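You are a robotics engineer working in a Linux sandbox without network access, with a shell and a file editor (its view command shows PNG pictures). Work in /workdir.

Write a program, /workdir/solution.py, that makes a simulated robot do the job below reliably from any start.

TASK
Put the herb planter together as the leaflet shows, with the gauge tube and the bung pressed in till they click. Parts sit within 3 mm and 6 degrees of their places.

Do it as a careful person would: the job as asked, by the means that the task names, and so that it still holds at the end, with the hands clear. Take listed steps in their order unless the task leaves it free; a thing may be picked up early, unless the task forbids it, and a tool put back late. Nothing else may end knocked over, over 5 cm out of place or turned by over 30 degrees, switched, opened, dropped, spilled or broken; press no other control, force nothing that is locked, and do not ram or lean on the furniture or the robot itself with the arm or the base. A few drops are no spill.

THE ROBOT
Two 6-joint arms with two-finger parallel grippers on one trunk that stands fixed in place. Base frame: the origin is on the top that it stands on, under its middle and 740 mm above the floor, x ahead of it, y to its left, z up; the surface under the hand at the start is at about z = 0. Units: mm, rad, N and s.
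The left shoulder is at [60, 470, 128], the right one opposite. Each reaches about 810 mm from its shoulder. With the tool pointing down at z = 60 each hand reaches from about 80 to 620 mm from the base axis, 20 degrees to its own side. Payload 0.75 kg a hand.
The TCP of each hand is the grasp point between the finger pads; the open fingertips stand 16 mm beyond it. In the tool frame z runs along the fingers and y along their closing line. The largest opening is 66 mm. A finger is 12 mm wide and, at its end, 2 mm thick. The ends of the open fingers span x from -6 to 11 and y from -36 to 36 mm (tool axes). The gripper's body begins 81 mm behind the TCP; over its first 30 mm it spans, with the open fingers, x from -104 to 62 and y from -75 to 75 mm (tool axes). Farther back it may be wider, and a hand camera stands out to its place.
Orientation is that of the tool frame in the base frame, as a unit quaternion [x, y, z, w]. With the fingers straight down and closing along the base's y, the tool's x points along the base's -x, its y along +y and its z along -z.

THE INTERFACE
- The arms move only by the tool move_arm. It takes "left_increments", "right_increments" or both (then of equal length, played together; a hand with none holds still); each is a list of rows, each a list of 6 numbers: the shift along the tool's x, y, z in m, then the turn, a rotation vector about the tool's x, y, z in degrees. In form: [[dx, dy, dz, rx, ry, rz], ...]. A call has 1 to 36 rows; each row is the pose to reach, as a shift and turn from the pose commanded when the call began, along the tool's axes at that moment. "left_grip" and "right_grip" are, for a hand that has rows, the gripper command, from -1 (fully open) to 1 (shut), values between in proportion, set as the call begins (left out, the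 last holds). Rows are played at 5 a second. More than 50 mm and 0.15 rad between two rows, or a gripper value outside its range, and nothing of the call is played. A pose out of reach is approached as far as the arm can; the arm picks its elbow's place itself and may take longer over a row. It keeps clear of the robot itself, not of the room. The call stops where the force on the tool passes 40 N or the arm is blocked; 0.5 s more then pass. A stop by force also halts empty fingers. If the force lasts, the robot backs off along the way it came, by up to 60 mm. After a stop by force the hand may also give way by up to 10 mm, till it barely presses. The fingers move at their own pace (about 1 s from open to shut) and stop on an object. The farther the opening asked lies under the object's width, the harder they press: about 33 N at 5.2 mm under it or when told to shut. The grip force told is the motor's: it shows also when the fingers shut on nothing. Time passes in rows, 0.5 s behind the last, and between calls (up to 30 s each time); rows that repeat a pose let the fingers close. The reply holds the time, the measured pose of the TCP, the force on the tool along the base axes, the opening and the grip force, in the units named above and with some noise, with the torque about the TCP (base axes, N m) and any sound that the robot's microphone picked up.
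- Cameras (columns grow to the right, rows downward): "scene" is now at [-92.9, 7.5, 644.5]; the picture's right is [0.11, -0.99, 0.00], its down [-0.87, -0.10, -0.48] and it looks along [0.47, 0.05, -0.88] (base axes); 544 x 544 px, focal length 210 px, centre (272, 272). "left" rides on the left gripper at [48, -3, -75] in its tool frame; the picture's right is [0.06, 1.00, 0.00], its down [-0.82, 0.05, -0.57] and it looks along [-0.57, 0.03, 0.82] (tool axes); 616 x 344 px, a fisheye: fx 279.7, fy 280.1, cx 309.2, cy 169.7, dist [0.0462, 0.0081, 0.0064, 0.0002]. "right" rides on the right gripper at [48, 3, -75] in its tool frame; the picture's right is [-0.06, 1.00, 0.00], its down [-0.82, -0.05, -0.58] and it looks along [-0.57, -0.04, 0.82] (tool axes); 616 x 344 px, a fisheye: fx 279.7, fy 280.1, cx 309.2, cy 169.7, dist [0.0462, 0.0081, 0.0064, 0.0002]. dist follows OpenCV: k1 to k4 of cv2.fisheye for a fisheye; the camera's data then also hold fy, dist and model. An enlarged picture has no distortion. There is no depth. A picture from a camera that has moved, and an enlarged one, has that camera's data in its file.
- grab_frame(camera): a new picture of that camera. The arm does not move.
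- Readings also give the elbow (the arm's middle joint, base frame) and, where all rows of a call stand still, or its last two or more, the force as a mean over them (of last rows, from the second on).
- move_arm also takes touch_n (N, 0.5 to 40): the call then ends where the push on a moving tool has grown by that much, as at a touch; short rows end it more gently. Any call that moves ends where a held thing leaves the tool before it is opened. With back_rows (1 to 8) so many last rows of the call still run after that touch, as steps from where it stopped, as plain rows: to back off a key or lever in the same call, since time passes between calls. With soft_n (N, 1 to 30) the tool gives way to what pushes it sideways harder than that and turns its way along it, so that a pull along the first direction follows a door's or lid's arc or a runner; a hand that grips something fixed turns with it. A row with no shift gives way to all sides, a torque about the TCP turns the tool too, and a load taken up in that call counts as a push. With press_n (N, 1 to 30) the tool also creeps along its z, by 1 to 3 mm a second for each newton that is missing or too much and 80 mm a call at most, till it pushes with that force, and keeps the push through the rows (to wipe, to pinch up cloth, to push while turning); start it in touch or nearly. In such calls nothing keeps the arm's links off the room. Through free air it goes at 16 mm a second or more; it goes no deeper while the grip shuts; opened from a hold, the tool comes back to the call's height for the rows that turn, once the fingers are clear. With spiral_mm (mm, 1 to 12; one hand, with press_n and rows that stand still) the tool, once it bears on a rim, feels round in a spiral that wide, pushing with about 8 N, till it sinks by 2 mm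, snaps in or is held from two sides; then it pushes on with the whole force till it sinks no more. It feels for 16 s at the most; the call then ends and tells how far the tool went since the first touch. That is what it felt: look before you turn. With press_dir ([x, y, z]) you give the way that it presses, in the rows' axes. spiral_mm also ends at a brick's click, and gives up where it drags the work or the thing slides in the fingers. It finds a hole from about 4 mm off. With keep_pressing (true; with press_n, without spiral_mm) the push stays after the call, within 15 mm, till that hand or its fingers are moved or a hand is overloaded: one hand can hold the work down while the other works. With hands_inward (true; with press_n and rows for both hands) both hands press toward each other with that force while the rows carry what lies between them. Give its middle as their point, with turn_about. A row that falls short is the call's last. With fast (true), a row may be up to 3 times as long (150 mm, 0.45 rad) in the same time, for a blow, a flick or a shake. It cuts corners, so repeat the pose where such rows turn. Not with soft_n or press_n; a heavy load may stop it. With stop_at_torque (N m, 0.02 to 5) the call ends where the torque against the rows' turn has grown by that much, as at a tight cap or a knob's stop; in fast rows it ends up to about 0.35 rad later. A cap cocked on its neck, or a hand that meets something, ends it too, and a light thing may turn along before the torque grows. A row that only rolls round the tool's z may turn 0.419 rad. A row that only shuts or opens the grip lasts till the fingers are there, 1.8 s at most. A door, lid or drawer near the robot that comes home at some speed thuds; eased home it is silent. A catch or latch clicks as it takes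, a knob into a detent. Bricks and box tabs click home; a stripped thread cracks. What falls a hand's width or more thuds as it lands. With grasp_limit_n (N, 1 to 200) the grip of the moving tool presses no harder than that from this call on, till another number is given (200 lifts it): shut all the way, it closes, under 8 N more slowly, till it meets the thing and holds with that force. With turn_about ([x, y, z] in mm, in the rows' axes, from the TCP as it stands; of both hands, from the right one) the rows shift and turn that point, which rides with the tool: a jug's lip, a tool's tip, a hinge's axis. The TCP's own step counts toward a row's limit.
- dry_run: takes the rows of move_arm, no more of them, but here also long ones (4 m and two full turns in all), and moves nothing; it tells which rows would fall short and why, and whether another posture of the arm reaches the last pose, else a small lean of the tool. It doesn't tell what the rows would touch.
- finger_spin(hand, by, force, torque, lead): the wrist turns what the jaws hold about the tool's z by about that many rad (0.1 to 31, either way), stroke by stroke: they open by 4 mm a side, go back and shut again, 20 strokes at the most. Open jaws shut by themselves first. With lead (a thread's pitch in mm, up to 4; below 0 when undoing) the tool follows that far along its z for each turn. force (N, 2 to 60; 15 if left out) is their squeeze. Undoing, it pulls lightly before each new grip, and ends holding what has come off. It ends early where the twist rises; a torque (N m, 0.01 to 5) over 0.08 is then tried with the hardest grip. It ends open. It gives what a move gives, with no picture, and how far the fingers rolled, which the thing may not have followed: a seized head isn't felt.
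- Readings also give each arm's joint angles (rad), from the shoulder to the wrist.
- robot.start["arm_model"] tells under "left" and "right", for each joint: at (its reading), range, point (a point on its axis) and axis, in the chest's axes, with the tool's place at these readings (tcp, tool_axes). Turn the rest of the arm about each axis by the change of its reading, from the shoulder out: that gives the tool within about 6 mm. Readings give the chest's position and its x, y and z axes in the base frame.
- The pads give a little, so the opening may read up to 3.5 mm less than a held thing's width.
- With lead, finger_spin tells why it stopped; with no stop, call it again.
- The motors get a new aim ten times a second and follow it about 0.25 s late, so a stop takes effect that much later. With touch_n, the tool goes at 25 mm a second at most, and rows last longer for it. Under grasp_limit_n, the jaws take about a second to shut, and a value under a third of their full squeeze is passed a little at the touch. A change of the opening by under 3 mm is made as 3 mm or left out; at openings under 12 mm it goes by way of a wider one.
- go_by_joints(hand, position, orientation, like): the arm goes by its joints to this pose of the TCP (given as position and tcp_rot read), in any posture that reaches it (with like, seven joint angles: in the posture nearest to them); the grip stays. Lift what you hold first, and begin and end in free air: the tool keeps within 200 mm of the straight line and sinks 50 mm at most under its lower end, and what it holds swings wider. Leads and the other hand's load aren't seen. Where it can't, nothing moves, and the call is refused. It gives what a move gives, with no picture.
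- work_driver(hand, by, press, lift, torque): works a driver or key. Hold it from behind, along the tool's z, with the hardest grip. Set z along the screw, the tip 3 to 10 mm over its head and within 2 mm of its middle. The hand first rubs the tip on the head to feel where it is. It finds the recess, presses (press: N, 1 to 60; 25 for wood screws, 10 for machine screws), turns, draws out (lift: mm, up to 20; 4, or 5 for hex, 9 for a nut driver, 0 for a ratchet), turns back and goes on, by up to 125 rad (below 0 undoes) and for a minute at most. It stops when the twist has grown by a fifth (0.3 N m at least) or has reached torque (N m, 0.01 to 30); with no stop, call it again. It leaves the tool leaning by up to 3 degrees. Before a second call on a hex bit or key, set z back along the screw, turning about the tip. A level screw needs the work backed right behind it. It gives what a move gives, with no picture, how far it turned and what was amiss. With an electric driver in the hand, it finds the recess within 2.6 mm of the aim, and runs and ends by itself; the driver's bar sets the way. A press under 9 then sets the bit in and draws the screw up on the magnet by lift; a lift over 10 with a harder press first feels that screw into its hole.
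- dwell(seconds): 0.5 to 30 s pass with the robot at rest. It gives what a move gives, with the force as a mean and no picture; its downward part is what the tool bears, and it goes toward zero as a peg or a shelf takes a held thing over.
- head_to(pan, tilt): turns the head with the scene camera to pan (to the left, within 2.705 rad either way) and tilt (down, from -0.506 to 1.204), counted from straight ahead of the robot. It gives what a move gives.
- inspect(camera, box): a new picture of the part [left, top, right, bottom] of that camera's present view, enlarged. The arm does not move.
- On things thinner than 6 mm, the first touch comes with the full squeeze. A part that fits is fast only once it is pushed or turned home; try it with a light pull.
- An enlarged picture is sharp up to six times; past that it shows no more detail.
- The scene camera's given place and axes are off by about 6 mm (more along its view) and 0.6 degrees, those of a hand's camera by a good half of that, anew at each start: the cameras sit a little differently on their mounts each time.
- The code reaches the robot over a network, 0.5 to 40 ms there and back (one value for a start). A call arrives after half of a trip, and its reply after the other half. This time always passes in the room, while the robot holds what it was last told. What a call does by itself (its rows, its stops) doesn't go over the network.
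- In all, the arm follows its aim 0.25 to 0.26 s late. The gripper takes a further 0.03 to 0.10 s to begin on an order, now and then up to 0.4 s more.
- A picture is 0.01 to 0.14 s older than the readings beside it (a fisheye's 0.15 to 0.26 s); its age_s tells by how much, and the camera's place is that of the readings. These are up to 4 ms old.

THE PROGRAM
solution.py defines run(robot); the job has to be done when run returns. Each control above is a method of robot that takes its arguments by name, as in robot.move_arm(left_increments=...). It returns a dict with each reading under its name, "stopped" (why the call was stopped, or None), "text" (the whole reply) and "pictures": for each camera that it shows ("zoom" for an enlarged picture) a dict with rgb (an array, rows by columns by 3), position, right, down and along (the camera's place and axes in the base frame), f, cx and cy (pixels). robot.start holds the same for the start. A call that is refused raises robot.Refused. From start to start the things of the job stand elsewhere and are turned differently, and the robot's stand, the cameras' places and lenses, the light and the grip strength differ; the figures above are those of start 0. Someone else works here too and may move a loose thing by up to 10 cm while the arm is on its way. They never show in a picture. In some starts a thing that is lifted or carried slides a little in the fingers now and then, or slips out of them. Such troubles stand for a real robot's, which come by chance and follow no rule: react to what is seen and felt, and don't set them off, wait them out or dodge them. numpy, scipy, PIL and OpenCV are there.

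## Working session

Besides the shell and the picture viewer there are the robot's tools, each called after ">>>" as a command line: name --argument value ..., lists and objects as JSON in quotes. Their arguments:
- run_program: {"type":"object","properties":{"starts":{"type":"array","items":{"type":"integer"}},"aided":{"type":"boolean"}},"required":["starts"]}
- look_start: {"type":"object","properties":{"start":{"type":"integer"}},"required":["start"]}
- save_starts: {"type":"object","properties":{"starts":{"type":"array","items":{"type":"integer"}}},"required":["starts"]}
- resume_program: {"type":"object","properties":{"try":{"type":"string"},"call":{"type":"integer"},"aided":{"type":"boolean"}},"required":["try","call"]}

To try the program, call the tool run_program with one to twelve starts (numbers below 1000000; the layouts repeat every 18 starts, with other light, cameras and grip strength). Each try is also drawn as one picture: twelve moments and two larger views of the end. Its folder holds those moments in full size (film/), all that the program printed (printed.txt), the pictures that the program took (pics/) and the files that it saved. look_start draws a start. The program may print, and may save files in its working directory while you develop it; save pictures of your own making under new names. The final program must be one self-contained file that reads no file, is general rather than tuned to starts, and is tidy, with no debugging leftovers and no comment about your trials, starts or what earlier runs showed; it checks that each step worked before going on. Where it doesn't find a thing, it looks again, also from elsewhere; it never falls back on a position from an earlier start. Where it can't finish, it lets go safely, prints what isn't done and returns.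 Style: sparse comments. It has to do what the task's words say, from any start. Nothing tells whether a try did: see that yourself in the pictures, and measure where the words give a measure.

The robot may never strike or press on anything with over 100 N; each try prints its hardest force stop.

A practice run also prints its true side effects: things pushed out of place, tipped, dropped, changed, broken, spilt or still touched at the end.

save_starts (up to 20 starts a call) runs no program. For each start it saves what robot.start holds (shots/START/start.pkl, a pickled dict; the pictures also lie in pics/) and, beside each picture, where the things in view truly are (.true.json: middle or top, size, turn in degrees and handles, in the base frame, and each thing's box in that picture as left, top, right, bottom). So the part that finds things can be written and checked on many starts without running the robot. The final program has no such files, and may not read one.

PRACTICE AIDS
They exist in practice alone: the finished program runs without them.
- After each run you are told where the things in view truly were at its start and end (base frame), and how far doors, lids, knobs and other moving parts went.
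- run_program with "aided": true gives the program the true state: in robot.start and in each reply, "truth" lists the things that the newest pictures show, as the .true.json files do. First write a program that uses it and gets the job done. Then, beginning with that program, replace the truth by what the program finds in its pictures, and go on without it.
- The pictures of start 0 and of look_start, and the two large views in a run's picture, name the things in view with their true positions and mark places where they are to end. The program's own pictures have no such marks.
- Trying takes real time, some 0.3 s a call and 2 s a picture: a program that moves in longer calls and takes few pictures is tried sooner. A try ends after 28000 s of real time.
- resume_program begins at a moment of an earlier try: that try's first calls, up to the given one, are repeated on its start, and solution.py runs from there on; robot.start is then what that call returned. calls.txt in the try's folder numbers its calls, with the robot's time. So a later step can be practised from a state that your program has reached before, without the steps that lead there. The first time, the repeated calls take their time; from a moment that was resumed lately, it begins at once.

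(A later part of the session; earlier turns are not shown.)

```bash
cd /workdir; cat dev/c_plan.py
```

```text
# ---------------------------------------------------------------- planning

# Where each part can be held: the height on its axis, its width there and the cost of that choice.
HOLDS = {"float": [(78, 11.8, 0), (18, 24.9, 2)], "tube": [(56, 22, 0), (42, 22, 1), (28, 22, 2), (10.7, 28.8, 3)],
         "bung": [(17.5, 24.8, 0)], "deck": [(10, 19.7, 0)], **dict.fromkeys(POTS, [(47.5, 54, 0)])}
WEB = 5.5
# The least, best and greatest lean (degrees, towards the camera) in the fingers with which a part may be fitted.
FITTING = {"float": (-35, -5, 15), "tube": (-30, -5, 15), "bung": (-30, -10, 6), "deck": (-40, 0, 40),
           **dict.fromkeys(POTS, (-45, -15, 3))}
HOVERS = np.array([40, 60, 80, 100])

Grip = namedtuple("Grip", "part width opening lean cost")
Stop = namedtuple("Stop", "cost tool hover")
Move = namedtuple("Move", "cost kind name arm grip pick place goal")
Hold = namedtuple("Hold", "name arm grip")


@cache
def grips(name):
    """The ways to hold a part; part is its pose in the tool frame."""
    found = []
    for (height, width, cost), depth, lean in product(HOLDS[name], (4, 8, 11.5), range(-175, 181, 5)):
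        part = shift([PAD, 0, depth]) @ spin(1, np.pi - np.radians(lean)) @ shift(-height * UP)
        if name == "deck":
            found += [Grip(part @ spin(2, s * np.pi / 2) @ shift([-WEB, 0, 0]), width, 38, lean, abs(lean) / 10 + depth / 4)
                      for s in (-1, 1) if abs(lean) <= 40]
            continue
        balls = hand_balls(width) * [1, 1, 1, 0]
        if (clearance({name: part}, np.eye(4), balls[:BODY.start], table=False) > -0.8
                and clearance({name: part}, np.eye(4), hand_balls(width)[BODY], table=False) > 5):
            found += [Grip(part, width, min(WIDEST, width + 2 * gap), lean, cost + depth / 6 + extra)
                      for gap, extra in ((7, 0), (3, 2))]
    return found


@cache
def pokes(name, top):
    """The ways to set the shut fingertips 5 mm from the top or the foot of a part."""
    end = shift(SHAPES[name].high[2] * UP) @ spin(1, np.pi) if top else np.eye(4)
    found = []
    for lean, turn in product(range(0, 76, 15), np.arange(8) * np.pi / 4):
        tools = (end @ shift(np.outer(-np.arange(5, 12, 0.5), UP)) @ spin(1, np.radians(lean)) @ spin(2, turn)
                 @ shift([-PAD, 0, -16]))
        free = clearance({name: np.eye(4)}, tools, hand_balls(0), table=False) > 4.5
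        if free.any():
            found.append(Grip(inv(tools[free.argmax()]), 0, 0, lean, lean / 15))
    return found


def load_balls(name, part):
    """The held thing as balls in the tool frame."""
    balls = SHAPES[name].balls
    if name == "deck":
        balls = np.c_[box(np.linspace(-128, 128, 13), (-41, 0, 41), [6.5]), np.full(39, 8)]
    return np.c_[carry(part, balls[:, :3]), balls[:, 3]]


def seat_of(world, name):
    if name in HOLES and world["deck"][2, 3] > 30:
        return world["deck"] @ shift(np.subtract(SEATS[name], SEATS["deck"]))
    return world["tank"] @ shift(SEATS[name])


def cheapest(moves):
    return min((move for move in moves if move and move.cost < np.inf), key=lambda move: move.cost, default=None)


class Planner:
    """Finds how to bring a part nearer to its seat. Tool poses that were tried before cost more."""

    def __init__(self, arms, world, name, tried=(), hold=None):
        self.arms, self.name, self.tried, self.hold = arms, name, tried, hold
        self.now, self.seat, self.world = world[name], seat_of(world, name), without(world, name)

    def stops(self, arm, T, options):
        """For each grip, the best way for the hand to stand when the part is at T, or None."""
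        name, world = self.name, self.world
        rolls = spin(2, np.arange(1 if name == "deck" else 48) * np.pi / 24)
        tools = (T @ rolls @ inv([grip.part for grip in options])[:, None]).reshape(-1, 4, 4)
        index = np.repeat(np.arange(len(options)), len(rolls))
        hands = {opening: hand_balls(opening) for opening in {grip.opening for grip in options}}
        hands = np.array([hands[grip.opening] for grip in options])
        cost = 3 * (1 + tools[:, 2, 2])
        for old in self.tried:
            cost += 4 * np.exp(-norm((tools - old) * [2, 2, 2, 0.05], axis=(1, 2)))

        def sift(measure, least, scale, weight):
            nonlocal tools, index, cost
            if len(tools):
                value = measure() - least
                good = value > 0
                tools, index, cost = tools[good], index[good], cost[good] + weight * np.exp(-value[good] / scale)

        sift(lambda: -tools[:, 2, 2], 0.4, 1, 0)
        sift(lambda: np.minimum(arm.slack(tools), arm.slack(shift(HOVERS[0] * UP) @ tools)), 0.02, 0.08, 4)
        sift(lambda: clearance(world, tools, hands[index, TIPS], 8), 0.8, 1.5, 5)
        sift(lambda: arm.room(world, arm.joints(tools), hands[0, BODY], 25), 2, 6, 8)
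        sift(lambda: clearance(world, tools, hands[index, FINGERS], 15), 0, 3, 8)
        passed = world if name == "deck" else {**world, name: T}
        for height in (12, 28):
            sift(lambda: clearance(passed, shift(height * UP) @ tools, hands[index, :BODY.start], 8), 0.5, 2, 2)
        found = []
        for k, grip in enumerate(options):
            best, balls = None, np.r_[hands[k], load_balls(name, grip.part)] if grip.width else hands[k]
            for j in np.flatnonzero(index == k)[np.argsort(cost[index == k])][:3]:
                line = shift(np.outer(HOVERS, UP)) @ tools[j]
                gaps = clearance(world, line, balls, 22)
                gaps[arm.slack(line) < 0.02] = -1
                level = np.argmax(gaps - HOVERS / 20)
                total = cost[j] + (22 - gaps[level]) / 3
                if gaps[level] > 5 and (best is None or total < best.cost):
                    best = Stop(total, tools[j], HOVERS[level])
                if gaps[level] > 20:
                    break
            found.append(best)
        return found

    def picks(self, T, options):
        """For each arm, the (grip, stop) pairs that take the part at T, the best first."""
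        if self.hold and T is self.now:
            return {self.hold.arm: [(self.hold.grip, Stop(0, None, 0))]}
        found = {arm: [pair for pair in zip(options, self.stops(arm, T, options)) if pair[1]] for arm in self.arms}
        return {arm: sorted(pairs, key=lambda pair: pair[0].cost + pair[1].cost) for arm, pairs in found.items() if pairs}

    def best(self, picks, goal):
        """The cheapest move that starts with one of the picks and ends at goal."""
        moves, fitting = [], goal is self.seat
        low, ideal, high = FITTING[self.name] if fitting else (-180, 0, 180)
        for arm, pairs in picks.items():
            pairs = [pair for pair in pairs if low <= pair[0].lean <= high]
            places = self.stops(arm, goal, [grip for grip, _ in pairs]) if pairs else ()
            moves += [Move(grip.cost + pick.cost + place.cost + fitting * abs(grip.lean - ideal) / 10, "fit" if fitting else "put",
                           self.name, arm, grip, pick, place, goal) for (grip, pick), place in zip(pairs, places) if place]
        return cheapest(moves)

    def ease(self, T):
        """Roughly what it costs to take the part at T, with a surcharge if it can't be stood up from there."""
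        options = [grip for grip in grips(self.name) if tilt_of(T) > 30 or abs(grip.lean) <= 15]
        picks = self.picks(T, options[::1 + 2 * (len(options) // 120)])
        return min((grip.cost + stop.cost + 14 * (abs(grip.lean) > 68) for pairs in picks.values() for grip, stop in pairs),
                   default=np.inf)

    def places(self):
        """Free places on the table, the handiest first."""
        points = box(np.arange(60, 400, 15), np.arange(-330, 331, 15), [0])
        posts = np.array([(0, 0, z, 0) for z in (8, 40)], float)
        room = clearance(self.world, shift(points), posts, 85, table=False)
        way = norm(points - self.now[:3, 3], axis=1) + 0.5 * norm(points - self.seat[:3, 3], axis=1)
        chosen = []
        for k in np.argsort(way - 6 * room):
            if room[k] > 55 and all(norm(points[k] - other) > 70 for other in chosen):
                chosen.append(points[k])
        return chosen

    def aside(self):
        """A move to a free place: upright if that can be done, else lying with its top turned another way."""
        picks, moves = self.picks(self.now, grips(self.name)), []
        upright = {arm: [pair for pair in pairs if abs(pair[0].lean) < 68][:40] for arm, pairs in picks.items()}
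        places, lying = self.places(), resting(self.name, POSTURES[self.name][1])
        for place in places:
            move = self.best(upright, shift(place))
            if move:
                moves.append(move._replace(cost=move.cost + self.ease(move.goal)))
            if sum(move.cost < 24 for move in moves) == 3:
                break
        if all(move.cost > 24 for move in moves):
            for place, (arm, pairs), turn in product(places[:5], picks.items(), (-0.9, 0, 0.9)):
                toward = np.arctan2(*(arm.shoulder - place)[1::-1]) + turn
                move = self.best({arm: pairs[:25]}, flat(*place[:2], toward) @ lying)
                if move:
                    moves.append(move._replace(cost=move.cost + 12 + self.ease(move.goal)))
        return cheapest(moves)

    def shove(self):
        """A push along the axis of a lying part, to where the fingers have room round it."""
        moves = []
        for top in (False, True)[:1 + (self.name not in POTS)] if 45 < tilt_of(self.now) < 135 else ():
            picks, axis = self.picks(self.now, pokes(self.name, top)), unit(self.now[:3, 2] * [1, 1, 0]) * (1 - 2 * top)
            for veer in (-0.14, 0, 0.14) if picks else ():
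                line = shift(np.outer(np.arange(0, 101, 10), spot(spin(2, veer), axis)))
                gaps = clearance(self.world, shift(2 * UP) @ line @ self.now, SHAPES[self.name].balls, 10, table=False)
                for k in (k for k in (4, 6, 8, 10) if gaps[:k + 1].min() > min(0, gaps[0]) - 3):
                    ease = self.ease(line[k - 1] @ self.now)
                    for arm, pairs in picks.items() if ease < np.inf else ():
                        for grip, stop in pairs[:12]:
                            tools = line[:k + 2] @ stop.tool
                            gap = arm.room(self.world, arm.joints(tools), hand_balls(0), 8).min()
                            if gap > 1 and arm.slack(tools).min() > 0.02:
                                cost = 9 + grip.cost + stop.cost + ease + k / 2 - gap / 2 - gaps[:k + 1].mean() / 4
                                moves.append(Move(cost, "shove", self.name, arm, grip, stop,
                                                  stop._replace(tool=line[k] @ stop.tool), line[k] @ self.now))
                    if ease < 6:
                        break
        return cheapest(moves)

    def press(self):
        """A push on the top of a part that stands in its hole."""
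        picks = self.picks(self.now, [grip for grip in pokes(self.name, True) if grip.lean <= 30])
        return cheapest(Move(grip.cost + stop.cost, "press", self.name, arm, grip, stop, stop, self.seat)
                        for arm, ((grip, stop), *_) in picks.items())

    def clear(self):
        move = self.aside()
        return move if self.hold or move and move.cost < 18 else cheapest([move, self.shove()])

    def onward(self):
        low, _, high = FITTING[self.name]
        direct = self.best(self.picks(self.now, [grip for grip in grips(self.name) if low <= grip.lean <= high]), self.seat)
        if self.name == "deck" or direct and direct.cost < 22:
            return direct
        detour = self.clear()
        return direct if direct and (not detour or direct.cost < min(36, detour.cost + 5)) else detour
```

```bash
cd /workdir; sed -n 1,330p dev/d_skills.py
```

```text
# ---------------------------------------------------------------- looking

TABLE, BACK = ((-20, 560), (-480, 480)), ((300, 720), (-480, 480))
ORDER = ("float", "deck") + PLUGS + POTS
# The least score at which a thing counts as seen.
SURE = {"leaflet": 0.25, "tank": 0.33, "deck": 0.42, "gauge board": 0.35, "seedling board": 0.35,
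        "float": 0.36, "tube": 0.38, "bung": 0.42, **dict.fromkeys(POTS, 0.4)}


def marks_of(name, T):
    """Points that span a thing."""
    shape = SHAPES[name]
    if name in PARTS:
        return carry(T, shape.balls[shape.balls[:, 2] < (53 if name in POTS else 99), :3])
    return carry(T, slab(*shape.high[:2], 8, shape.high[2:], 8))


def apart(name, a, b):
    """How far any end of a thing is between two poses."""
    ends = box([0], [0], [0, 2 * heart(name)[2]]) if name in PARTS else box([-130, 130], [-45, 45], [0])
    return norm(carry(a - b, ends), axis=1).max()


def around(point, reach):
    return [(centre - reach, centre + reach) for centre in point[:2]]


class Eyes:
    """Keeps the picture of the world up to date."""

    def __init__(self, robot):
        self.robot = robot
        self.arms = [Arm(robot, side) for side in ("left", "right")]
        self.world = {"stand": np.eye(4), "shoulders": np.eye(4)}
        self.rng = np.random.default_rng(0)
        self.hold = self.scene = self.eye = None
        self.fitted, self.unsure, self.missing, self.scores = set(), set(), set(), {}
        self.lenses = {arm: Picture(robot.start["pictures"][arm.name], arm.tool() @ arm.mount, self.world,
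                                    jaws=(inv(arm.mount), WIDEST)) for arm in self.arms}

    def loaded(self, arm):
        return bool(self.hold) and self.hold.arm is arm

    def travel(self, arm, q, opening=None, want=25.0, world=None):
        world, balls, pace = world or self.world, hand_balls(max(arm.opening, opening or 0)), 1.0
        if self.loaded(arm):
            world, pace = without(world, self.hold.name), 0.6
            balls = np.r_[balls, load_balls(self.hold.name, self.hold.grip.part)]
        if norm((q - arm.q) * LEVER) > 20:
            arm.sweep(route(arm, world, q, balls, want), pace, opening=opening)
        if opening is not None and abs(opening - arm.opening) > 3:
            arm.wait(5, opening=opening)

    def retire(self, arm):
        """Take an arm out of the way; with a load it stays low."""
        if not self.loaded(arm):
            self.travel(arm, arm.rest, want=35.0)
            arm.anchor()
            return
        name, _, grip = self.hold
        places = box((210, 270, 330), arm.side * np.array([340, 400]), (110, 150, 190))
        tools = (shift(places)[:, None] @ spin(2, np.arange(12) * np.pi / 6) @ pose(arm.tool()[:3, :3], 0 * UP)).reshape(-1, 4, 4)
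        q, balls = arm.joints(tools), np.r_[hand_balls(arm.opening), load_balls(name, grip.part)]
        cost = (norm((q - arm.q) * LEVER, axis=1) / 10 + tools[:, 2, 3] / 5 + 1000 * (arm.slack(tools) < 0.02)
                - 3 * arm.room(without(self.world, name), q, balls, 35))
        self.travel(arm, q[cost.argmin()])

    def go(self, arm, q, opening=None):
        for other in self.arms:
            if other is not arm:
                self.retire(other)
        self.travel(arm, q, opening)

    def park(self):
        for arm in self.arms:
            self.retire(arm)

    def shoot_scene(self):
        whole = self.robot.grab_frame(camera="scene")["pictures"]["scene"]
        boxes = [np.array([u - 0.37, -0.33, u + 0.37, 0.41]) * whole["f"] + 272 for u in (-0.36, 0.36)]
        tiles = [self.robot.inspect(camera="scene", box=b.clip(0, 544).astype(int).tolist())["pictures"]["zoom"] for b in boxes]
        self.eye = camera_pose(whole) if self.eye is None else self.eye
        self.scene = Picture(stitch(whole, tiles), self.eye, self.world)

    def snap(self, arm, points=None):
        """A picture from the hand, enlarged round the points if there are any."""
        arm.wait(1)
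        camera, lens = arm.tool() @ arm.mount, self.lenses[arm]
        if points is None:
            data = self.robot.grab_frame(camera=arm.name)["pictures"][arm.name]
        else:
            pixels, size = lens.project(carry(inv(camera), points)), np.array(lens.rgb.shape[1::-1])
            half = np.clip(np.ptp(pixels, axis=0).max() / 2 + 25, 70, 150)
            middle = np.clip((pixels.min(0) + pixels.max(0)) / 2, half, size - half)
            window = np.r_[middle - half, middle + half].astype(int).tolist()
            data = self.robot.inspect(camera=arm.name, box=window)["pictures"]["zoom"]
        picture = Picture(data, camera, self.world, lens.mat, (inv(arm.mount), arm.opening))
        lens.mat = picture.mat
        return picture

    def viewpoints(self, arm, world, marks, places, back, gap):
        """Joint values that put the hand's axis through one of the places, and the share of the marks in view."""
        count, any_turn = 3000, lambda: spin(2, self.rng.uniform(-np.pi, np.pi, 3000))
        T = (shift(self.rng.choice(places, count)) @ any_turn() @ spin(1, np.pi - self.rng.uniform(0, 0.9, count))
             @ any_turn() @ shift([0, 0, -back]))
        T = T[arm.slack(T) > 0.05][:600]
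        T = T[arm.room(world, arm.joints(T), hand_balls(WIDEST)[::2], gap) > gap - 1] if len(T) else T
        if not len(T):
            return np.zeros((0, 6)), np.zeros(0)
        cameras = T @ arm.mount
        u, v = np.moveaxis((self.lenses[arm].project(carry(inv(cameras), marks)) - [308, 172]) / 280, -1, 0)
        rays = cameras[:, None, :3, 3] - marks
        seen = (abs(u) < 0.95) & (abs(v) < 0.55) & ((v < 0.3 * abs(u) - 0.15) | (abs(u) < 0.25))
        return arm.joints(T), (seen & (unit(rays)[..., 2] > 0.6) & (norm(rays, axis=-1) < 380)).mean(1)

    def calibrate(self):
        """Fit the scene camera and both arms' errors to the tank, the deck and the boards. Returns whether that held."""
        first, eye, shots = dict(self.world), self.eye, []
        names = [name for name in FLATS[1:] if name in first]
        spread = np.r_[ARM_SPREAD, ARM_SPREAD, 6, 6, 12, [0.012] * 3, [15, 15, 0.05] * len(names)]

        def model(x):
            for arm, error in zip(self.arms, x[:34].reshape(2, -1)):
                arm.correct(error)
            moved = {name: first[name] @ flat(*error) for name, error in zip(names, x[40:].reshape(-1, 3))}
            return [eye @ twist(x[34:40])] + [arm.tool(q) @ arm.mount for arm, q in shots], {**first, **moved}

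        def fit(reaches, start):
            x, support = adjust(pictures, names, model, spread, reaches, start)
            (self.eye, *_), self.world = model(x)
            return x, support

        pictures = [self.scene]
        x, _ = fit((20, 14, 9, 6, 4, 3), 0.0)
        for arm in self.arms:
            room = {**self.world, "clutter": np.eye(4)}
            marks = np.vstack([marks_of(name, self.world[name]) for name in ("tank", "deck")])
            places = self.rng.uniform([60, -30, 130], [400, 280, 190], (500, 3)) * [1, arm.side, 1] + marks.mean(0) * [0, 1, 0]
            q, share = self.viewpoints(arm, room, marks, places, 0, 25)
            q = q[share >= min(0.55, np.sort(share)[-25:][0])]
            unlike = norm((q[:, None] - q) * [2, 2, 1.5, 1, 1, 0.6], axis=2)
            todo = [unlike.sum(1).argmin()]
            while len(todo) < 6:
                todo.append(unlike[todo].min(0).argmax())
            k, reaches = todo[0], (40, 30, 22, 15, 10, 6, 4, 2)
            while todo:
                k = todo.pop(unlike[k, todo].argmin())
                self.travel(arm, q[k], WIDEST, world=room)
                pictures.append(self.snap(arm))
                shots.append((arm, arm.q))
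                x, support = fit(reaches, x)
                reaches = 15, 10, 6, 4, 2, 1.5
            self.travel(arm, arm.rest, world=room)
        shares, counts = np.reshape(list(support.values()), (len(pictures), len(names), 2)).T
        return np.sort((shares * counts).sum(0) / (counts.sum(0) + 1))[1] > 0.4

    def prepare(self):
        for arm in self.arms:
            arm.sweep([arm.rest], opening=WIDEST)
        self.robot.head_to(pan=0, tilt=1.05)
        for _ in range(4):
            self.shoot_scene()
            for name in FLATS:
                starts = guesses(self.scene, self.world, name, BACK if name == "leaflet" else TABLE)
                score, T = locate([self.scene], self.world, name, starts, lift=8)
                if score > 0.7 * SURE[name]:
                    foot = T[:3, 3] + (self.eye - T)[:3, 3] * T[2, 3] / (T - self.eye)[2, 3]
                    self.world[name] = flat(*foot[:2], yaw_of(T))
            if "tank" in self.world and "deck" in self.world and self.calibrate():
                return
        raise Trouble("the cameras could not be matched to the tank and the deck")

    def search(self, pictures, name, area, starts=()):
        """The best (score, pose) of a thing near one of the starts or where the first picture's colours suggest it."""
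        first, *others = pictures
        levels = [0] if name != "deck" else [DECK_SEAT] if name in self.fitted else [0, DECK_SEAT, DECK_SEAT + 7]
        for picture in [first.masked(self.world, ("tank", "leaflet", "float"))] * (name == "tube") + [first]:
            found = [T for level in levels for T in guesses(picture, self.world, name, area, level)]
            score, T = locate([picture, *others], self.world, name, [*starts, *found])
            if score > SURE[name]:
                break
        return score, T

    def find(self, name, area, views=()):
        """Look for a thing in the scene picture and in the views: where it was, else all over the area."""
        pictures, known = [self.scene, *views], [self.world[name]] if name in self.world else []
        score, T = locate(pictures, self.world, name, known, rough=False)
        if score < 0.85 * self.scores.get(name, 2) or T is not None and apart(name, T, known[0]) > 3:
            other = self.search(pictures, name, area, known)
            score, T = other if other[0] > score + 0.03 else (score, T)
        if views and T is not None and name in ORDER and name not in self.fitted:
            other = locate(pictures, self.world, name, [T], lift=4)
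            score, T = other if other[0] > score + 0.06 else (score, T)
        self.note("find", name, score, T, views)
        return score, T

    def record(self, name, T):
        """Note a thing's pose; what is fitted together moves as one."""
        if name == ("deck" if "deck" in self.fitted else "tank"):
            change = T @ inv(self.world[name])
            self.world.update({part: change @ self.world[part] for part in self.fitted | {"tank"}})
        self.world[name] = T
        self.missing.discard(name)

    def survey(self, last=None):
        """Look at everything from above with the arms out of the way, and closely at what has changed."""
        picture = self.view(last) if last in self.unsure and last in self.world and not self.hold else None
        self.park()
        self.shoot_scene()
        former, self.scores = dict(self.world), without(self.scores, *self.unsure)
        for name in ("deck", "tank", "leaflet") + BOARDS + POTS + ("bung", "float", "tube"):
            if self.hidden(name) or name == last and picture and self.examine(name, picture):
                continue
            score, T = self.find(name, BACK if name == "leaflet" else TABLE)
            leeway = 2 if name in FLATS else 10 if name in self.fitted else 4
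            if score >= 0.6 * self.scores.get(name, 2) and (T is None or apart(name, T, self.world[name]) < leeway):
                continue
            self.scores.pop(name, None)
            if score > SURE[name]:
                self.record(name, T)
                self.scores[name] = score
            self.unsure |= {name} - {"leaflet", *BOARDS}
            self.fitted -= {name} - {"deck"}
        for name in ("deck", "tank") + PARTS if not self.hold else ():
            if name in self.unsure - self.missing and not self.hidden(name) and not self.examine(name):
                self.seek(name, former.get(name, former["tank"])[:3, 3])

    def hidden(self, name):
        """Whether there is no use in looking for a thing from above."""
        if self.hold and name in {self.hold.name} | self.fitted - {"deck"}:
            return True
        covered = self.world["deck"][2, 3] > 40 and not (self.hold and self.hold.name == "deck")
        return covered and name in {"tank"} | self.fitted & {"float", "tube", "bung"}

    def look_at(self, marks, back, name=None):
        """Put a hand's camera at the handiest place that shows the marks well. Returns the arm, or None."""
        middle, choices = marks.mean(0), []
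        for arm in self.arms:
            q, share = self.viewpoints(arm, self.world, marks, [middle], back, 35)
            cameras = arm.tool(q) @ arm.mount
            alike = unit(cameras[:, :3, 3] - middle) @ unit(self.eye[:3, 3] - middle)
            cost = norm((q - arm.q) * LEVER, axis=1) / 400 + 4 * (1 - share) + 10 * (alike - 0.8).clip(0)
            for k in np.argsort(cost)[:12]:
                shown = self.lenses[arm].shows(without(self.world, name), marks, cameras[k]).mean()
                choices.append((cost[k] + 6 * (1 - shown), arm, q[k]))
        if not choices:
            return None
        _, arm, q = min(choices, key=lambda choice: choice[0])
        self.go(arm, q, WIDEST)
        return arm

    def view(self, name):
        marks = marks_of(name, self.world[name])
        arm = self.look_at(marks, 105, name)
        return arm and self.snap(arm, marks if name in PARTS else None)

    def examine(self, name, picture=None):
        """Settle where a thing is with a second view. Returns whether it was seen."""
        if name not in self.world:
            return False
        picture = picture or self.view(name)
        self.scores.pop(name, None)
        score, T = self.find(name, around(spot(self.world[name], heart(name)), 70), [picture] if picture else [])
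        if score > SURE[name]:
            self.record(name, T)
            self.scores[name] = locate([self.scene], self.world, name, [T], rough=False)[0]
            self.unsure.discard(name)
        return score > SURE[name]

    def seek(self, name, last):
        """Search the table from the hands for a thing that the head doesn't see, beginning where it was last."""
        before = without(self.world, *{name} & set(PARTS))
        places = box((110, 330), (-420, -210, 0, 210, 420), [20])
        for place in [last * [1, 1, 0] + 20 * UP, *sorted(places, key=lambda place: norm(place - last))]:
            arm = self.look_at(place + box((-90, 0, 90), (-90, 0, 90), [0]), 170, name)
            score, T = self.search([self.snap(arm)], name, around(place, 190)) if arm else (0, None)
            self.note("seek", name, place, score, T)
            if score > SURE[name]:
                self.record(name, T)
                if self.examine(name):
                    return
            self.world = dict(before)
        self.missing.add(name)


# ---------------------------------------------------------------- the job

SQUEEZE = {"float": 20, "deck": 200, "tube": 200, "bung": 200, **dict.fromkeys(POTS, 200)}
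# Heights above its seat: from where a part is lined up, where it meets the rim of its hole, and below which it is in.
ENTRY = {"float": (70, 22, 6), "deck": (70, 8, 3.5), "tube": (44, 9.5, 5.5), "bung": (22, 10, 7.3),
         **dict.fromkeys(POTS, (52, 41, 20))}
# Offsets (along and across the camera's view) at which a part feels for its hole.
TAPS = [(0, 0), (1.3, 0), (-1.3, 0), (0, 1.3), (0, -1.3), (2.6, 0), (-2.6, 0), (0, 0),
        (1.6, 1.6), (-1.6, 1.6), (-1.6, -1.6), (1.6, -1.6)]


def squared(name, part, grip):
    """A held part's pose in the tool frame after the flat jaws have lined it up."""
    centre = spot(inv(grip.part), np.array([PAD, 0, 8])) * (1 if name == "deck" else UP)
    lean = np.arctan2(part[0, 2], part[2, 2]) - np.arctan2(grip.part[0, 2], grip.part[2, 2])
    return shift(spot(part, centre) * [1, 0, 1]) @ spin(1, lean) @ pose(grip.part[:3, :3], 0 * UP) @ shift(-centre)


class Job(Eyes):
    def __init__(self, robot):
        super().__init__(robot)
        self.tried, self.failures, self.alarms = [], Counter(), {}
        self.last = None

    def doubt(self, name, support, T):
        """Raise Trouble unless a close look bears out where a thing should be. Returns its pose."""
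        old = self.world[name]
        if support > 0.4 and apart(name, T, old) < 6:
            return T
        if name in self.alarms and apart(name, self.alarms.pop(name), old) < 3:
            return old
        self.alarms[name] = old
        self.unsure.add(name)
        raise Trouble(f"the {name} is not where it was")

    def approach(self, move):
        """Bring the fingers to a part, guided by a picture from just above it. Returns the tool's pose there."""
        arm, name, grip, tool = move.arm, move.name, move.grip, move.pick.tool
        above, T = shift(move.pick.hover * UP) @ tool, self.world[name]
        wide = clearance(self.world, above, hand_balls(WIDEST), 15) > 12
        self.go(arm, arm.joints(above), WIDEST if wide else max(grip.opening, 20))
        picture = self.snap(arm, marks_of(name, T) if name in PARTS else None)
        support, seen = refine([picture], self.world, name, T, (3, 0.5, 0.01, 0.04 if name in PARTS else 0.02), (5, 3, 2, 1.5, 1.5))
```

```bash
cd /workdir; sed -n 331,640p dev/d_skills.py; cat dev/e_debug.py dev/f_drop.py; cat sm.sh lg.sh; cat dev/ed.py
```

```text
        self.note("fetch", picture, name, seen, support, T)
        if name in PARTS and support < 0.65 and agreement(picture, self.world, name, seen) < 0.2:
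            support = 0
        self.world[name] = seen = self.doubt(name, support, seen)
        tool = shift(spot(seen - T, inv(grip.part)[:3, 3])) @ tool if name in PARTS else seen @ inv(T) @ tool
        self.tried.append(tool)
        self.unsure.add(name)
        self.last = name
        arm.wait(5, opening=grip.opening)
        if arm.lower(shift(UP) @ tool, 6) is not None and arm.miss(tool) > 3.5:
            raise Trouble(f"the fingers met something on the way to the {name}")
        arm.settle(tool)
        self.note("grasp", arm, tool)
        return tool

    def fetch(self, move):
        arm, name, grip = move.arm, move.name, move.grip
        tool = self.approach(move)
        arm.wait(8, opening=0, grasp_limit_n=SQUEEZE[name])
        self.note("shut", arm, tool)
        self.hold = Hold(name, arm, grip._replace(part=squared(name, inv(arm.tool()) @ self.world[name], grip)))
        if not -5 < arm.opening - grip.width < 2.5:
            self.let_go(self.world[name], move.pick.hover)
            raise Trouble(f"the fingers missed the {name}")
        arm.rise(move.pick.hover)

    def shove(self, move):
        arm, tool = move.arm, self.approach(move)
        way, free = (move.place.tool - move.pick.tool)[:3, 3], arm.force
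        for length in np.arange(5, norm(way) + 6, 5):
            arm.learn(*arm.step(shift(length * unit(way)) @ tool))
            self.note("shoved", arm, shift(length * unit(way)) @ tool)
            if norm(arm.force - free) > 20:
                break
        self.world[move.name] = shift((length - 5) * unit(way)) @ self.world[move.name]
        arm.settle(shift(-12 * unit(way)) @ arm.tool(), 2)
        arm.rise(move.pick.hover)

    def push_home(self, arm, tool, pushes):
        """Push down ever harder till it clicks; tool is where the hand stands when the part is home."""
        clicks = arm.clicks
        with suppress(Trouble):
            for push in pushes:
                height = (arm.tool() - tool)[2, 3]
                if arm.clicks > clicks or height < -6:
                    break
                arm.step(shift(height * UP) @ tool, push)
                self.note("push", arm, tool)
        arm.step(arm.tool())

    def press(self, move):
        arm, name, clicks = move.arm, move.name, move.arm.clicks
        tool = self.approach(move)
        tool = shift(((self.world[name] - move.goal)[2, 3] + 5) * -UP) @ tool
        arm.lower(shift(-3 * UP) @ tool, 20)
        self.note("lowered", arm, tool)
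        self.push_home(arm, tool, (10, 18, 24, 29, 33, 37, 41, 46, 52, 60))
        if arm.clicks > clicks or self.failures[name, "press"] and (arm.tool() - tool)[2, 3] < 1.5:
            self.finish(name)
        arm.rise(move.pick.hover)
        if name not in self.fitted:
            raise Trouble(f"the {name} did not click")

    def finish(self, name):
        self.world[name] = seat_of(self.world, name)
        self.fitted.add(name)
        self.unsure.discard(name)
        self.note("fitted", name)

    def let_go(self, T, height):
        """Release the held part, which should come to rest at T, and rise."""
        name, arm, grip = self.hold
        self.world[name], self.hold, self.last = T, None, name
        self.unsure.add(name)
        arm.wait(5, opening=grip.opening)
        arm.rise(height)

    def check_hold(self):
        name, arm, grip = self.hold
        self.world[name] = arm.tool() @ grip.part
        if arm.opening < grip.width - 6:
            self.hold = self.last = None
            self.unsure.add(name)
            raise Trouble(f"the {name} slipped out of the fingers")

    def sight(self, goal):
        """See how the part lies in the fingers. Returns the picture."""
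        self.check_hold()
        name, arm, grip = self.hold
        picture = self.snap(arm, np.r_[marks_of(name, self.world[name]), marks_of(name, goal)[:8]] if name in PARTS else None)
        tool = picture.pose @ inv(arm.mount)
        support, seen = in_fingers(picture, {**self.world, name: tool @ grip.part}, name)
        slid = apart(name, seen, tool @ grip.part) * (support > 0.4)
        part = grip.part @ twist(untwist(inv(tool @ grip.part) @ seen) * np.interp(slid, (0, 0.1, 1.5, 3), (0, 0.5, 0.5, 1)))
        self.world[name] = tool @ part
        self.note("held", picture, name, self.world[name], support, tool @ grip.part)
        self.hold = Hold(name, arm, grip._replace(part=part, lean=np.degrees(np.arctan2(part[0, 2], -part[2, 2]))))
        if slid > 7:
            raise Trouble(f"the {name} slid in the fingers")
        return picture

    def sight_seat(self, picture):
        """Make sure of the held part's seat, and return it."""
        name = self.hold.name
        base = "deck" if name in HOLES else "tank"
        T = self.world[base]
        if name == "deck":
            self.shoot_scene()
            scene = self.scene.masked(self.world, [name])
            starts = [T @ flat(x, 0, 0) for x in (0, *range(-96, 97, 12))] + guesses(scene, self.world, base, around(T[:, 3], 120))
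            fits = [refine([scene], self.world, base, start, (8, 0, 0, 0.05), (6, 4, 3)) for start in starts]
            support, seen = max(fits, key=lambda fit: fit[0] + 0.05 * (fit is fits[0]))
            self.note("base", self.scene, base, seen, support, T)
            self.doubt(base, support, seen)
            return seat_of(self.world, name)
        support, seen = refine([picture], self.world, base, T, (2, 0.2, 0, 0.002), (4, 3, 2, 1.5))
        self.note("base", picture, base, seen, support, T)
        return seat_of({**self.world, base: self.doubt(base, support, seen)}, name)

    def hover(self, move, height):
        """Carry the held part over its goal and down to this height. Returns the turn of the part about its axis."""
        arm, roll = move.arm, inv(move.goal) @ move.place.tool @ move.grip.part
        tool = move.goal @ roll @ inv(self.hold.grip.part)
        self.go(arm, arm.joints(shift(move.place.hover * UP) @ tool))
        self.check_hold()
        if height < move.place.hover:
            arm.lower(shift(height * UP) @ tool)
        return roll

    def put(self, move):
        arm, roll = move.arm, self.hover(move, 16)
        self.sight(move.goal)
        tool = move.goal @ roll @ inv(self.hold.grip.part)
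        self.tried.append(tool)
        arm.settle(shift(8 * UP) @ tool, 1.2)
        arm.lower(shift(-6 * UP) @ tool, 20)
        self.note("lowered", arm, tool)
        self.let_go(move.goal, move.place.hover)

    def feel(self, arm, name, tool):
        """Lower the held part at one offset after another. Returns the tool's pose once the part has gone in."""
        _, rim, inside = ENTRY[name]
        along = unit(tool[:3, 0] * [1, 1, 0])
        highest = -np.inf
        for a, b in TAPS[:1 if name in POTS else None]:
            goal = shift(a * along + b * np.cross(UP, along)) @ tool
            above = shift((max(rim, highest) + 3.5) * UP) @ goal
            if highest > -np.inf or arm.lower(shift(UP) @ above) is None:
                arm.settle(above, 0.5)
            self.note("entry", arm, above)
            arm.lower(shift(-7 * UP) @ goal, 20 if name in POTS else rim + 12)
            self.note("lowered", arm, tool)
            self.check_hold()
            height = (arm.tool() - tool)[2, 3]
            if not -5.5 < height < rim + 12:
                break
            if height < max(inside, min(highest, rim + 8) - 2.3):
                return goal
            highest = max(highest, height)
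        return None

    def fit(self, move):
        arm, name = move.arm, move.name
        roll, clicks = self.hover(move, ENTRY[name][0]), arm.clicks
        picture = self.sight(move.goal)
        seat = self.sight_seat(picture)
        tool = seat @ roll @ inv(self.hold.grip.part)
        self.tried.append(tool)
        arm.settle(shift((arm.tool() - tool)[2, 3] * UP) @ tool, 1.2, 3)
        inside = self.feel(arm, name, tool)
        on_rim = name == "deck" and self.failures[name, "hole"] and 0 < (arm.tool() - tool)[2, 3] < 12
        if inside is None and not on_rim:
            self.unsure.add("deck" if name in HOLES else "tank")
            self.failures[name, "hole"] += 1
            raise Trouble(f"the {name} did not find its place")
        if name in PLUGS and arm.clicks == clicks:
            self.push_home(arm, inside, (8, 14, 19, 23, 26, 29, 32))
        snapped = name in PLUGS and arm.clicks > clicks
        try:
            self.let_go(shift(UP * (7 if inside is None else 3 if name in PLUGS else 0)) @ seat, move.place.hover)
        finally:
            if snapped:
                self.finish(name)

    def off_seat(self, name):
        """How far a part is beside and above its seat, and its tilt."""
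        T = inv(seat_of(self.world, name)) @ self.world[name]
        return norm(spot(T, heart(name))[:2]), abs(T[2, 3]), tilt_of(T)

    def next_part(self):
        """The first part that isn't in its place."""
        for name in ORDER:
            if name in self.fitted:
                continue
            if name in PLUGS or name in self.unsure or name not in self.world:
                return name
            self.note("offseat", name)
            if not np.less(self.off_seat(name), {"float": (7, 7, 10), "deck": (120, 3.5, 1.2)}.get(name, (4, 3, 5))).all():
                return name
            if name == "deck":
                self.record("tank", flat(*self.world[name][:2, 3], yaw_of(self.world[name])))
            self.finish(name)
        return None

    def neighbours(self, name):
        """The loose parts by their gap to this one, as it lies now and on its way into its seat."""
        others = [other for other in PARTS if other in self.world and other not in self.fitted | {name}]
        poses = [seat_of(self.world, name), *(shift(z * UP) @ self.world[name] for z in (16, 32) if name == "deck")]
        poses += [shift(z * UP) @ poses[0] for z in ((-40, -20) if name == "deck" else (20, 40))]
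        return sorted((min(clearance({name: T}, self.world[other], SHAPES[other].balls, 100, table=False) for T in poses), other)
                      for other in others)

    def choose(self, name):
        """The next move for this part, or for one that is in its way."""
        def planner(name):
            return Planner(self.arms, self.world, name, self.tried, self.hold)

        if self.hold:
            again = name == "deck" or not self.failures.pop((name, "hole"), 0)
            return planner(name).onward() if again and name == self.next_part() else planner(name).aside()
        if name in PLUGS and np.less(self.off_seat(name), (3.5, 8, 7)).all() and self.failures[name, "press"] < 3:
            return planner(name).press()
        near = self.neighbours(name)
        move = None if near and near[0][0] < -1 else planner(name).onward()
        for gap, other in near:
            if not move and gap < 100:
                move = planner(other).clear()
        return move

    def recover(self):
        """After a step that went wrong: see what is still held, and back away from the work."""
        for arm in self.arms:
            with suppress(Trouble):
                if self.loaded(arm):
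                    arm.wait(4)
                    self.check_hold()
            with suppress(Trouble):
                if arm.room(self.world, arm.q, hand_balls(arm.opening)) < 15:
                    arm.rise(40)

    def advance(self):
        """Take one step. Returns whether there is more to do."""
        last, self.last = self.last, None
        self.survey(last)
        name = self.hold.name if self.hold else self.next_part()
        if name is None:
            return False
        self.failures[name, "steps"] += 1
        if self.failures[name, "steps"] > 12 or self.failures[name, "lost"] > 1:
            return False
        self.note("world", name)
        for needed in name, "deck" if name in HOLES else "tank":
            if needed in self.missing and not self.hidden(needed):
                self.missing.remove(needed)
                self.failures[name, "lost"] += 1
                raise Trouble(f"the {needed} is nowhere to be seen")
        move = self.choose(name)
        if move is None:
            self.unsure.add(name)
            self.failures[name, "steps"] += 3
            raise Trouble(f"there is no way to move the {name}")
        self.note("move", move)
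        if move.kind in ("fit", "put") and not self.hold:
            self.fetch(move)
        try:
            getattr(self, move.kind)(move)
        except Trouble:
            self.failures[name, move.kind] += 1
            raise
        return True

    def work(self):
        self.prepare()
        for _ in range(70):
            try:
                if not self.advance():
                    return
            except (Trouble, self.robot.Refused) as trouble:
                print(trouble)
                self.recover()

    def wind_up(self):
        """Set down whatever is held and take the hands away."""
        with suppress(Trouble):
            if self.hold:
                arm = self.hold.arm
                self.check_hold()
                arm.lower(shift(-self.world[self.hold.name][2, 3] * UP) @ arm.tool(), 40)
                self.let_go(arm.tool() @ self.hold.grip.part, 50)
        with suppress(Trouble):
            self.park()


def run(robot):
    job = Job(robot)
    try:
        job.work()
    except Trouble as trouble:
        print(trouble)
    finally:
        job.wind_up()
    left = [name for name in ORDER if name not in job.fitted]
    print("not done: " + ", ".join(left) if left else "the planter is put together")


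import time as _time, pickle as _pickle, traceback as _tb
np.set_printoptions(precision=1, suppress=True, linewidth=200)
_NAMES={'planter tank':'tank','planter deck':'deck','basil seedling':'basil','chive seedling':'chive','cress seedling':'cress','level float':'float','gauge tube':'tube','filler bung':'bung','planter leaflet':'leaflet','gauge board':'gauge board','seedling board':'seedling board'}
_log=open('log.txt','w'); _calls=open('sent.txt','w'); _S={'n':0,'calls':0,'truth':{},'clock':0}
def _say(*a):
    print(f"[{_S['calls']} {_S['clock']:.0f}s]",*a,file=_log,flush=True)
_print=print
def print(*a,**k):
    _print(*a,**k)
    if 'file' not in k: _say('PRINT',*a)
def _draw(pic,world,names,col):
    im=pic if isinstance(pic,tuple) else (pic,np.ascontiguousarray(pic.rgb[...,::-1]).copy()); p=im[0]
    for n in names:
        if n not in world or not SHAPES[n].faces: continue
        T=inv(p.pose)@world[n]; P=outline(SHAPES[n],inv(T)[:3,3],2.5)[0]; P=P[p.shows(world,carry(world[n],P))]
        for u in p.project(carry(T,P)): cv2.circle(im[1],tuple(np.round(u*8).astype(int).tolist()),7,col,-1,cv2.LINE_AA,3)
    return im
def _save(tag,im):
    _S['n']+=1; f=f"d{_S['n']:03d}_{tag}.jpg"; cv2.imwrite(f,im); return f
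class _Robot:
    def __init__(s,r): s.r=r; s.start=r.start; s.Refused=r.Refused
    def __getattr__(s,k):
        def f(**kw):
            _print(_S['calls']+1,_S['clock'],k,{a:(b if not a.endswith('increments') else (len(b),np.round(b[-1],4).tolist())) for a,b in kw.items()},file=_calls,flush=True)
            r=getattr(s.r,k)(**kw); _S['calls']+=1; _S['clock']=r.get('clock',_S['clock'])
            for t in r.get('truth') or []:
                if t['name'] in _NAMES: _S['truth'][_NAMES[t['name']]]=t
            for l in r['text'].split('\n'):
                if not l.startswith(('clock','left_','right_','chest','head pan','left joints','right joints','stops so far')) and k=='move_arm': _say('   TEXT',l[:200])
            return r
        return f
def _vs(job,name):
    t=_S['truth'].get(name)
    if not t or name not in job.world: return ''
    T=job.world[name]; c=spot(T,np.array([0,0,t['size'][2]/2]))
    return f"{name} err {c-t['centre']} tilt {float(tilt_of(T)):.0f}/{t['tilt']} z {t['foot_top_z']}"
def _dump(kind,pic,world,name,T0,T):
    d={'rgb':cv2.imencode('.jpg',pic.rgb,[cv2.IMWRITE_JPEG_QUALITY,96])[1],'f':float(pic.focal[0]),'fy':float(pic.focal[1]),'cx':pic.centre[0]+0.5,'cy':pic.centre[1]+0.5,'dist':pic.bend}
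    with open('dump.pkl','ab') as f: _pickle.dump(dict(kind=kind,data=d,pose=pic.pose,mat=pic.mat,jaws=getattr(pic,'_j',None),world=dict(world),name=name,T0=T0,T=T,call=_S['calls'],truth=dict(_S['truth'])),f)
_pi=Picture.__init__
def _pinit(self,data,pose,world,mat=MAT,jaws=None): _pi(self,data,pose,world,mat,jaws); self._j=jaws
Picture.__init__=_pinit
def _note(self,kind,*a):
    if kind in('fetch','held','base'):
        pic,name,T,sup,T0=a[:5]; w={**self.world,name:T}
        im=_draw(_draw(pic,{**w,name:T0},[name],(255,0,0)),w,[name],(0,0,255))
        _dump(kind,pic,self.world,name,T0,T)
        _say(kind,name,f'support {sup:.2f} agree {agreement(pic,self.world,name,T):.2f} moved',spot(T-T0,heart(name)),f'{apart(name,T,T0):.1f}',(a[5]*[1,1,1,57,57,57]) if len(a)>5 else '',_save(kind+'_'+name,im[1]))
    elif kind in('grasp','shut','entry','lowered','push','shoved'):
        arm,T=a; _say(kind,'err',(arm.tool()-T)[:3,3],np.degrees(untwist(inv(T)@arm.tool())[3:]),'F',arm.force,'open',arm.opening,'clicks',arm.clicks)
    elif kind=='move':
        m=a[0]; _say('MOVE',m.kind,m.name,m.arm.name,'to',m.goal[:3,3],f'tilt {float(tilt_of(m.goal)):.0f} cost {m.cost:.1f} lean {m.grip.lean} open {m.grip.opening} hover {m.pick.hover} {m.place.hover} tooltilt {180-float(tilt_of(m.place.tool)):.0f}')
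    elif kind=='world':
        _dump('world',self.scene,self.world,a[0],None,None)
        _say('WORLD next',a[0],{k:round(float(v),2) for k,v in self.scores.items()},_save('world',_draw(self.scene,self.world,self.world,(0,0,255))[1][250:850,150:1210]))
        for n in self.world:
            if _vs(self,n) and (n==a[0] or not _S.get('w')): _say('    ',_vs(self,n))
        _S['w']=1
    elif kind=='fitted':
        _say('FITTED',a[0],_vs(self,a[0]))
    elif kind=='offseat':
        o=np.array(self.off_seat(a[0]))
        if o[0]<30: _say('offseat',a[0],o)
    elif kind=='find':
        name,score,T,views=a; T0=self.world.get(name)
        if views: _dump('exam',views[0],self.world,name,T0,T)
        if T is None or score<SURE[name]+0.1 or T0 is not None and apart(name,T,T0)>4: _say('find',name,f'{score:.2f}',len(views),'' if T is None else T[:3,3],'' if T is None or T0 is None else f'moved {apart(name,T,T0):.1f} tilt {float(tilt_of(T)):.0f}')
    elif kind=='seek':
        _say('seek',a[0],a[1],f'{a[2]:.2f}','' if a[3] is None else a[3][:3,3],_save('seek',_draw(_S['pic'],{**self.world,**({a[0]:a[3]} if a[3] is not None else {})},[a[0]],(0,0,255))[1]))
    else: _say(kind,*a)
Job.note=_note
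_ex=Job.examine
def _examine(self,name,picture=None):
    T0=self.world.get(name); ok=_ex(self,name,picture); p=_S.get('pic') if picture is None else picture
    f=_save('exam_'+name,_draw(p,self.world,[name],(0,0,255))[1]) if p is not None else ''
    _say('examine',name,ok,self.world[name][:3,3] if ok else '',f'moved {apart(name,T0,self.world[name]):.1f}' if ok else '',_vs(self,name),f); return ok
Job.examine=_examine
_sn=Job.snap
def _snap(self,*a):
    _S['pic']=_sn(self,*a); return _S['pic']
Job.snap=_snap
_adj=adjust
def adjust(pictures,names,*a,**k):
    x,s=_adj(pictures,names,*a,**k)
    if len(pictures)==13:
        sh,c=np.reshape(list(s.values()),(13,len(names),2)).T; _say('calib',((sh*c).sum(0)/(c.sum(0)+1)*100).round(),'\n',x[:34].reshape(2,-1)/ARM_SPREAD,x[34:40]*[1,1,1,57,57,57])
    return x,s
_run=run
def run(robot):
    t=_time.process_time()
    try: _run(_Robot(robot))
    except Exception: _say(_tb.format_exc()); raise
    _say('END cpu',round(_time.process_time()-t))


_DROPS=3; _ONLY=None
_fetch=Job.fetch; _D={'rows':None}
def _fetch2(self,move):
    _D['job']=self; _D['rows']=None
    if 'rng' not in _D:
        _D['rng']=np.random.default_rng(int(abs(sum(self.robot.start['left_joint angles'])+sum(self.robot.start['left_contact_force']))*1e4)); _D['todo']=list(_ONLY or _D['rng'].permutation(ORDER)[:_DROPS])
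    _fetch(self,move)
    if move.name in _D['todo']:
        _D['todo'].remove(move.name); _D['rows']=int(_D['rng'].uniform(2,_D.get('max',50)))
Job.fetch=_fetch2
_play=Arm.play
def _play2(self,path,opening=None,**o):
    job=_D.get('job')
    if _D['rows'] is None or not job.loaded(self): return _play(self,path,opening,**o)
    if len(path)<=_D['rows']:
        _D['rows']-=len(path); return _play(self,path,opening,**o)
    k,_D['rows']=_D['rows'],None; w=job.hold.grip.width
    if k: _play(self,path[:k])
    _play(self,path[k:k+2],min(66,w+14)); T=self.tool()@job.hold.grip.part
    _say('PRINT DROP',job.hold.name,T[:3,3],'seat',seat_of(job.world,job.hold.name)[:3,3])
    _play(self,[self.aim]*3); _play(self,[self.aim]*6,0)
    _play(self,[self.q]); self.adrift=True
    raise Trouble('the held thing left the tool')
Arm.play=_play2
#!/bin/sh
# sm.sh folders... : only what looks unusual
for f in "$@"; do echo "== $f"; python3 - "$f" <<'PY'
import sys,re
L=open(f'/workdir/runs/{sys.argv[1]}/log.txt').read().split('\n'); mv=[]
for l in L:
    l=re.sub(r' +',' ',l); w=l.split(' ')
    if len(w)<4: continue
    k=w[2]; show=False
    if k=='MOVE': mv.append(w[3][0:2]+':'+w[4][:4])
    m=re.search(r'support ([\d.]+) agree ([\d.]+) moved \[.*?\] ([\d.]+)',l)
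    if m: show=float(m[1])<0.52 or float(m[3])>4
    if k in('PRINT','seek') and 'put together' not in l or 'Trace' in l or 'Error' in l: show=True
    if k=='TEXT' and 'snap' not in l: show=True
    if k=='examine' and w[4]=='False': show=True
    if k=='find':
        m=re.search(r'find ([a-z ]+) ([\d.]+) (\d)',l); show=m[1] not in('leaflet',) and (float(m[2])<0.42)
    if k=='calib': show=min(map(float,re.findall(r'\d+',l.split('calib')[1])))<55
    if show: print(l[:170])
print(' '.join(mv), L[-2])
PY
done
#!/bin/sh
# lg.sh folder [from-call] [to-call]
grep -v '^\[[0-9]* [0-9]*s\]      ' /workdir/runs/$1/log.txt | sed 's/WORLD next \([a-z]*\) {.*}/WORLD \1/' | awk -v a=${2:-0} -v b=${3:-99999} '{n=substr($1,2)+0; if (substr($1,1,1)!="[" || (n>=a && n<=b)) print}' | sed 's/  */ /g' | cut -c1-${4:-200}
def sub(path, pairs):
    s=open(path).read()
    for a,b in pairs:
        assert s.count(a)==1,(path,a,s.count(a))
        s=s.replace(a,b)
    open(path,'w').write(s)
```

```bash
cd /workdir; grep -h -i "left the\|leaves\|slipped" runs/01[6-9]*/log.txt runs/01[6-9]*/*/log.txt 2>/dev/null | head -20; ls runs | tail -30
```

```text
[551 729s]    TEXT stopped in row 30 (left hand): the held thing left the tool; the commanded pose is now the measured one
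[551 729s] PRINT the left arm: stopped in row 30 (left hand): the held thing left the tool; the commanded pose is now the measured one
[163 257s]    TEXT stopped in row 1 (left hand): the held thing left the tool; the commanded pose is now the measured one
[163 257s] PRINT the left arm: stopped in row 1 (left hand): the held thing left the tool; the commanded pose is now the measured one
013_start8
014_start8
015_start8
016_start40
016_start41
016_start42
016_start45
017_start40
017_start43
017_start44
017_start46
018_start36
018_start37
018_start38
018_start39
018_start47
018_start48
018_start49
018_start50
018_start51
018_start52
018_start53
019_start36
019_start53
020_start54
020_start55
020_start56
020_start57
020_start58
020_start59
```

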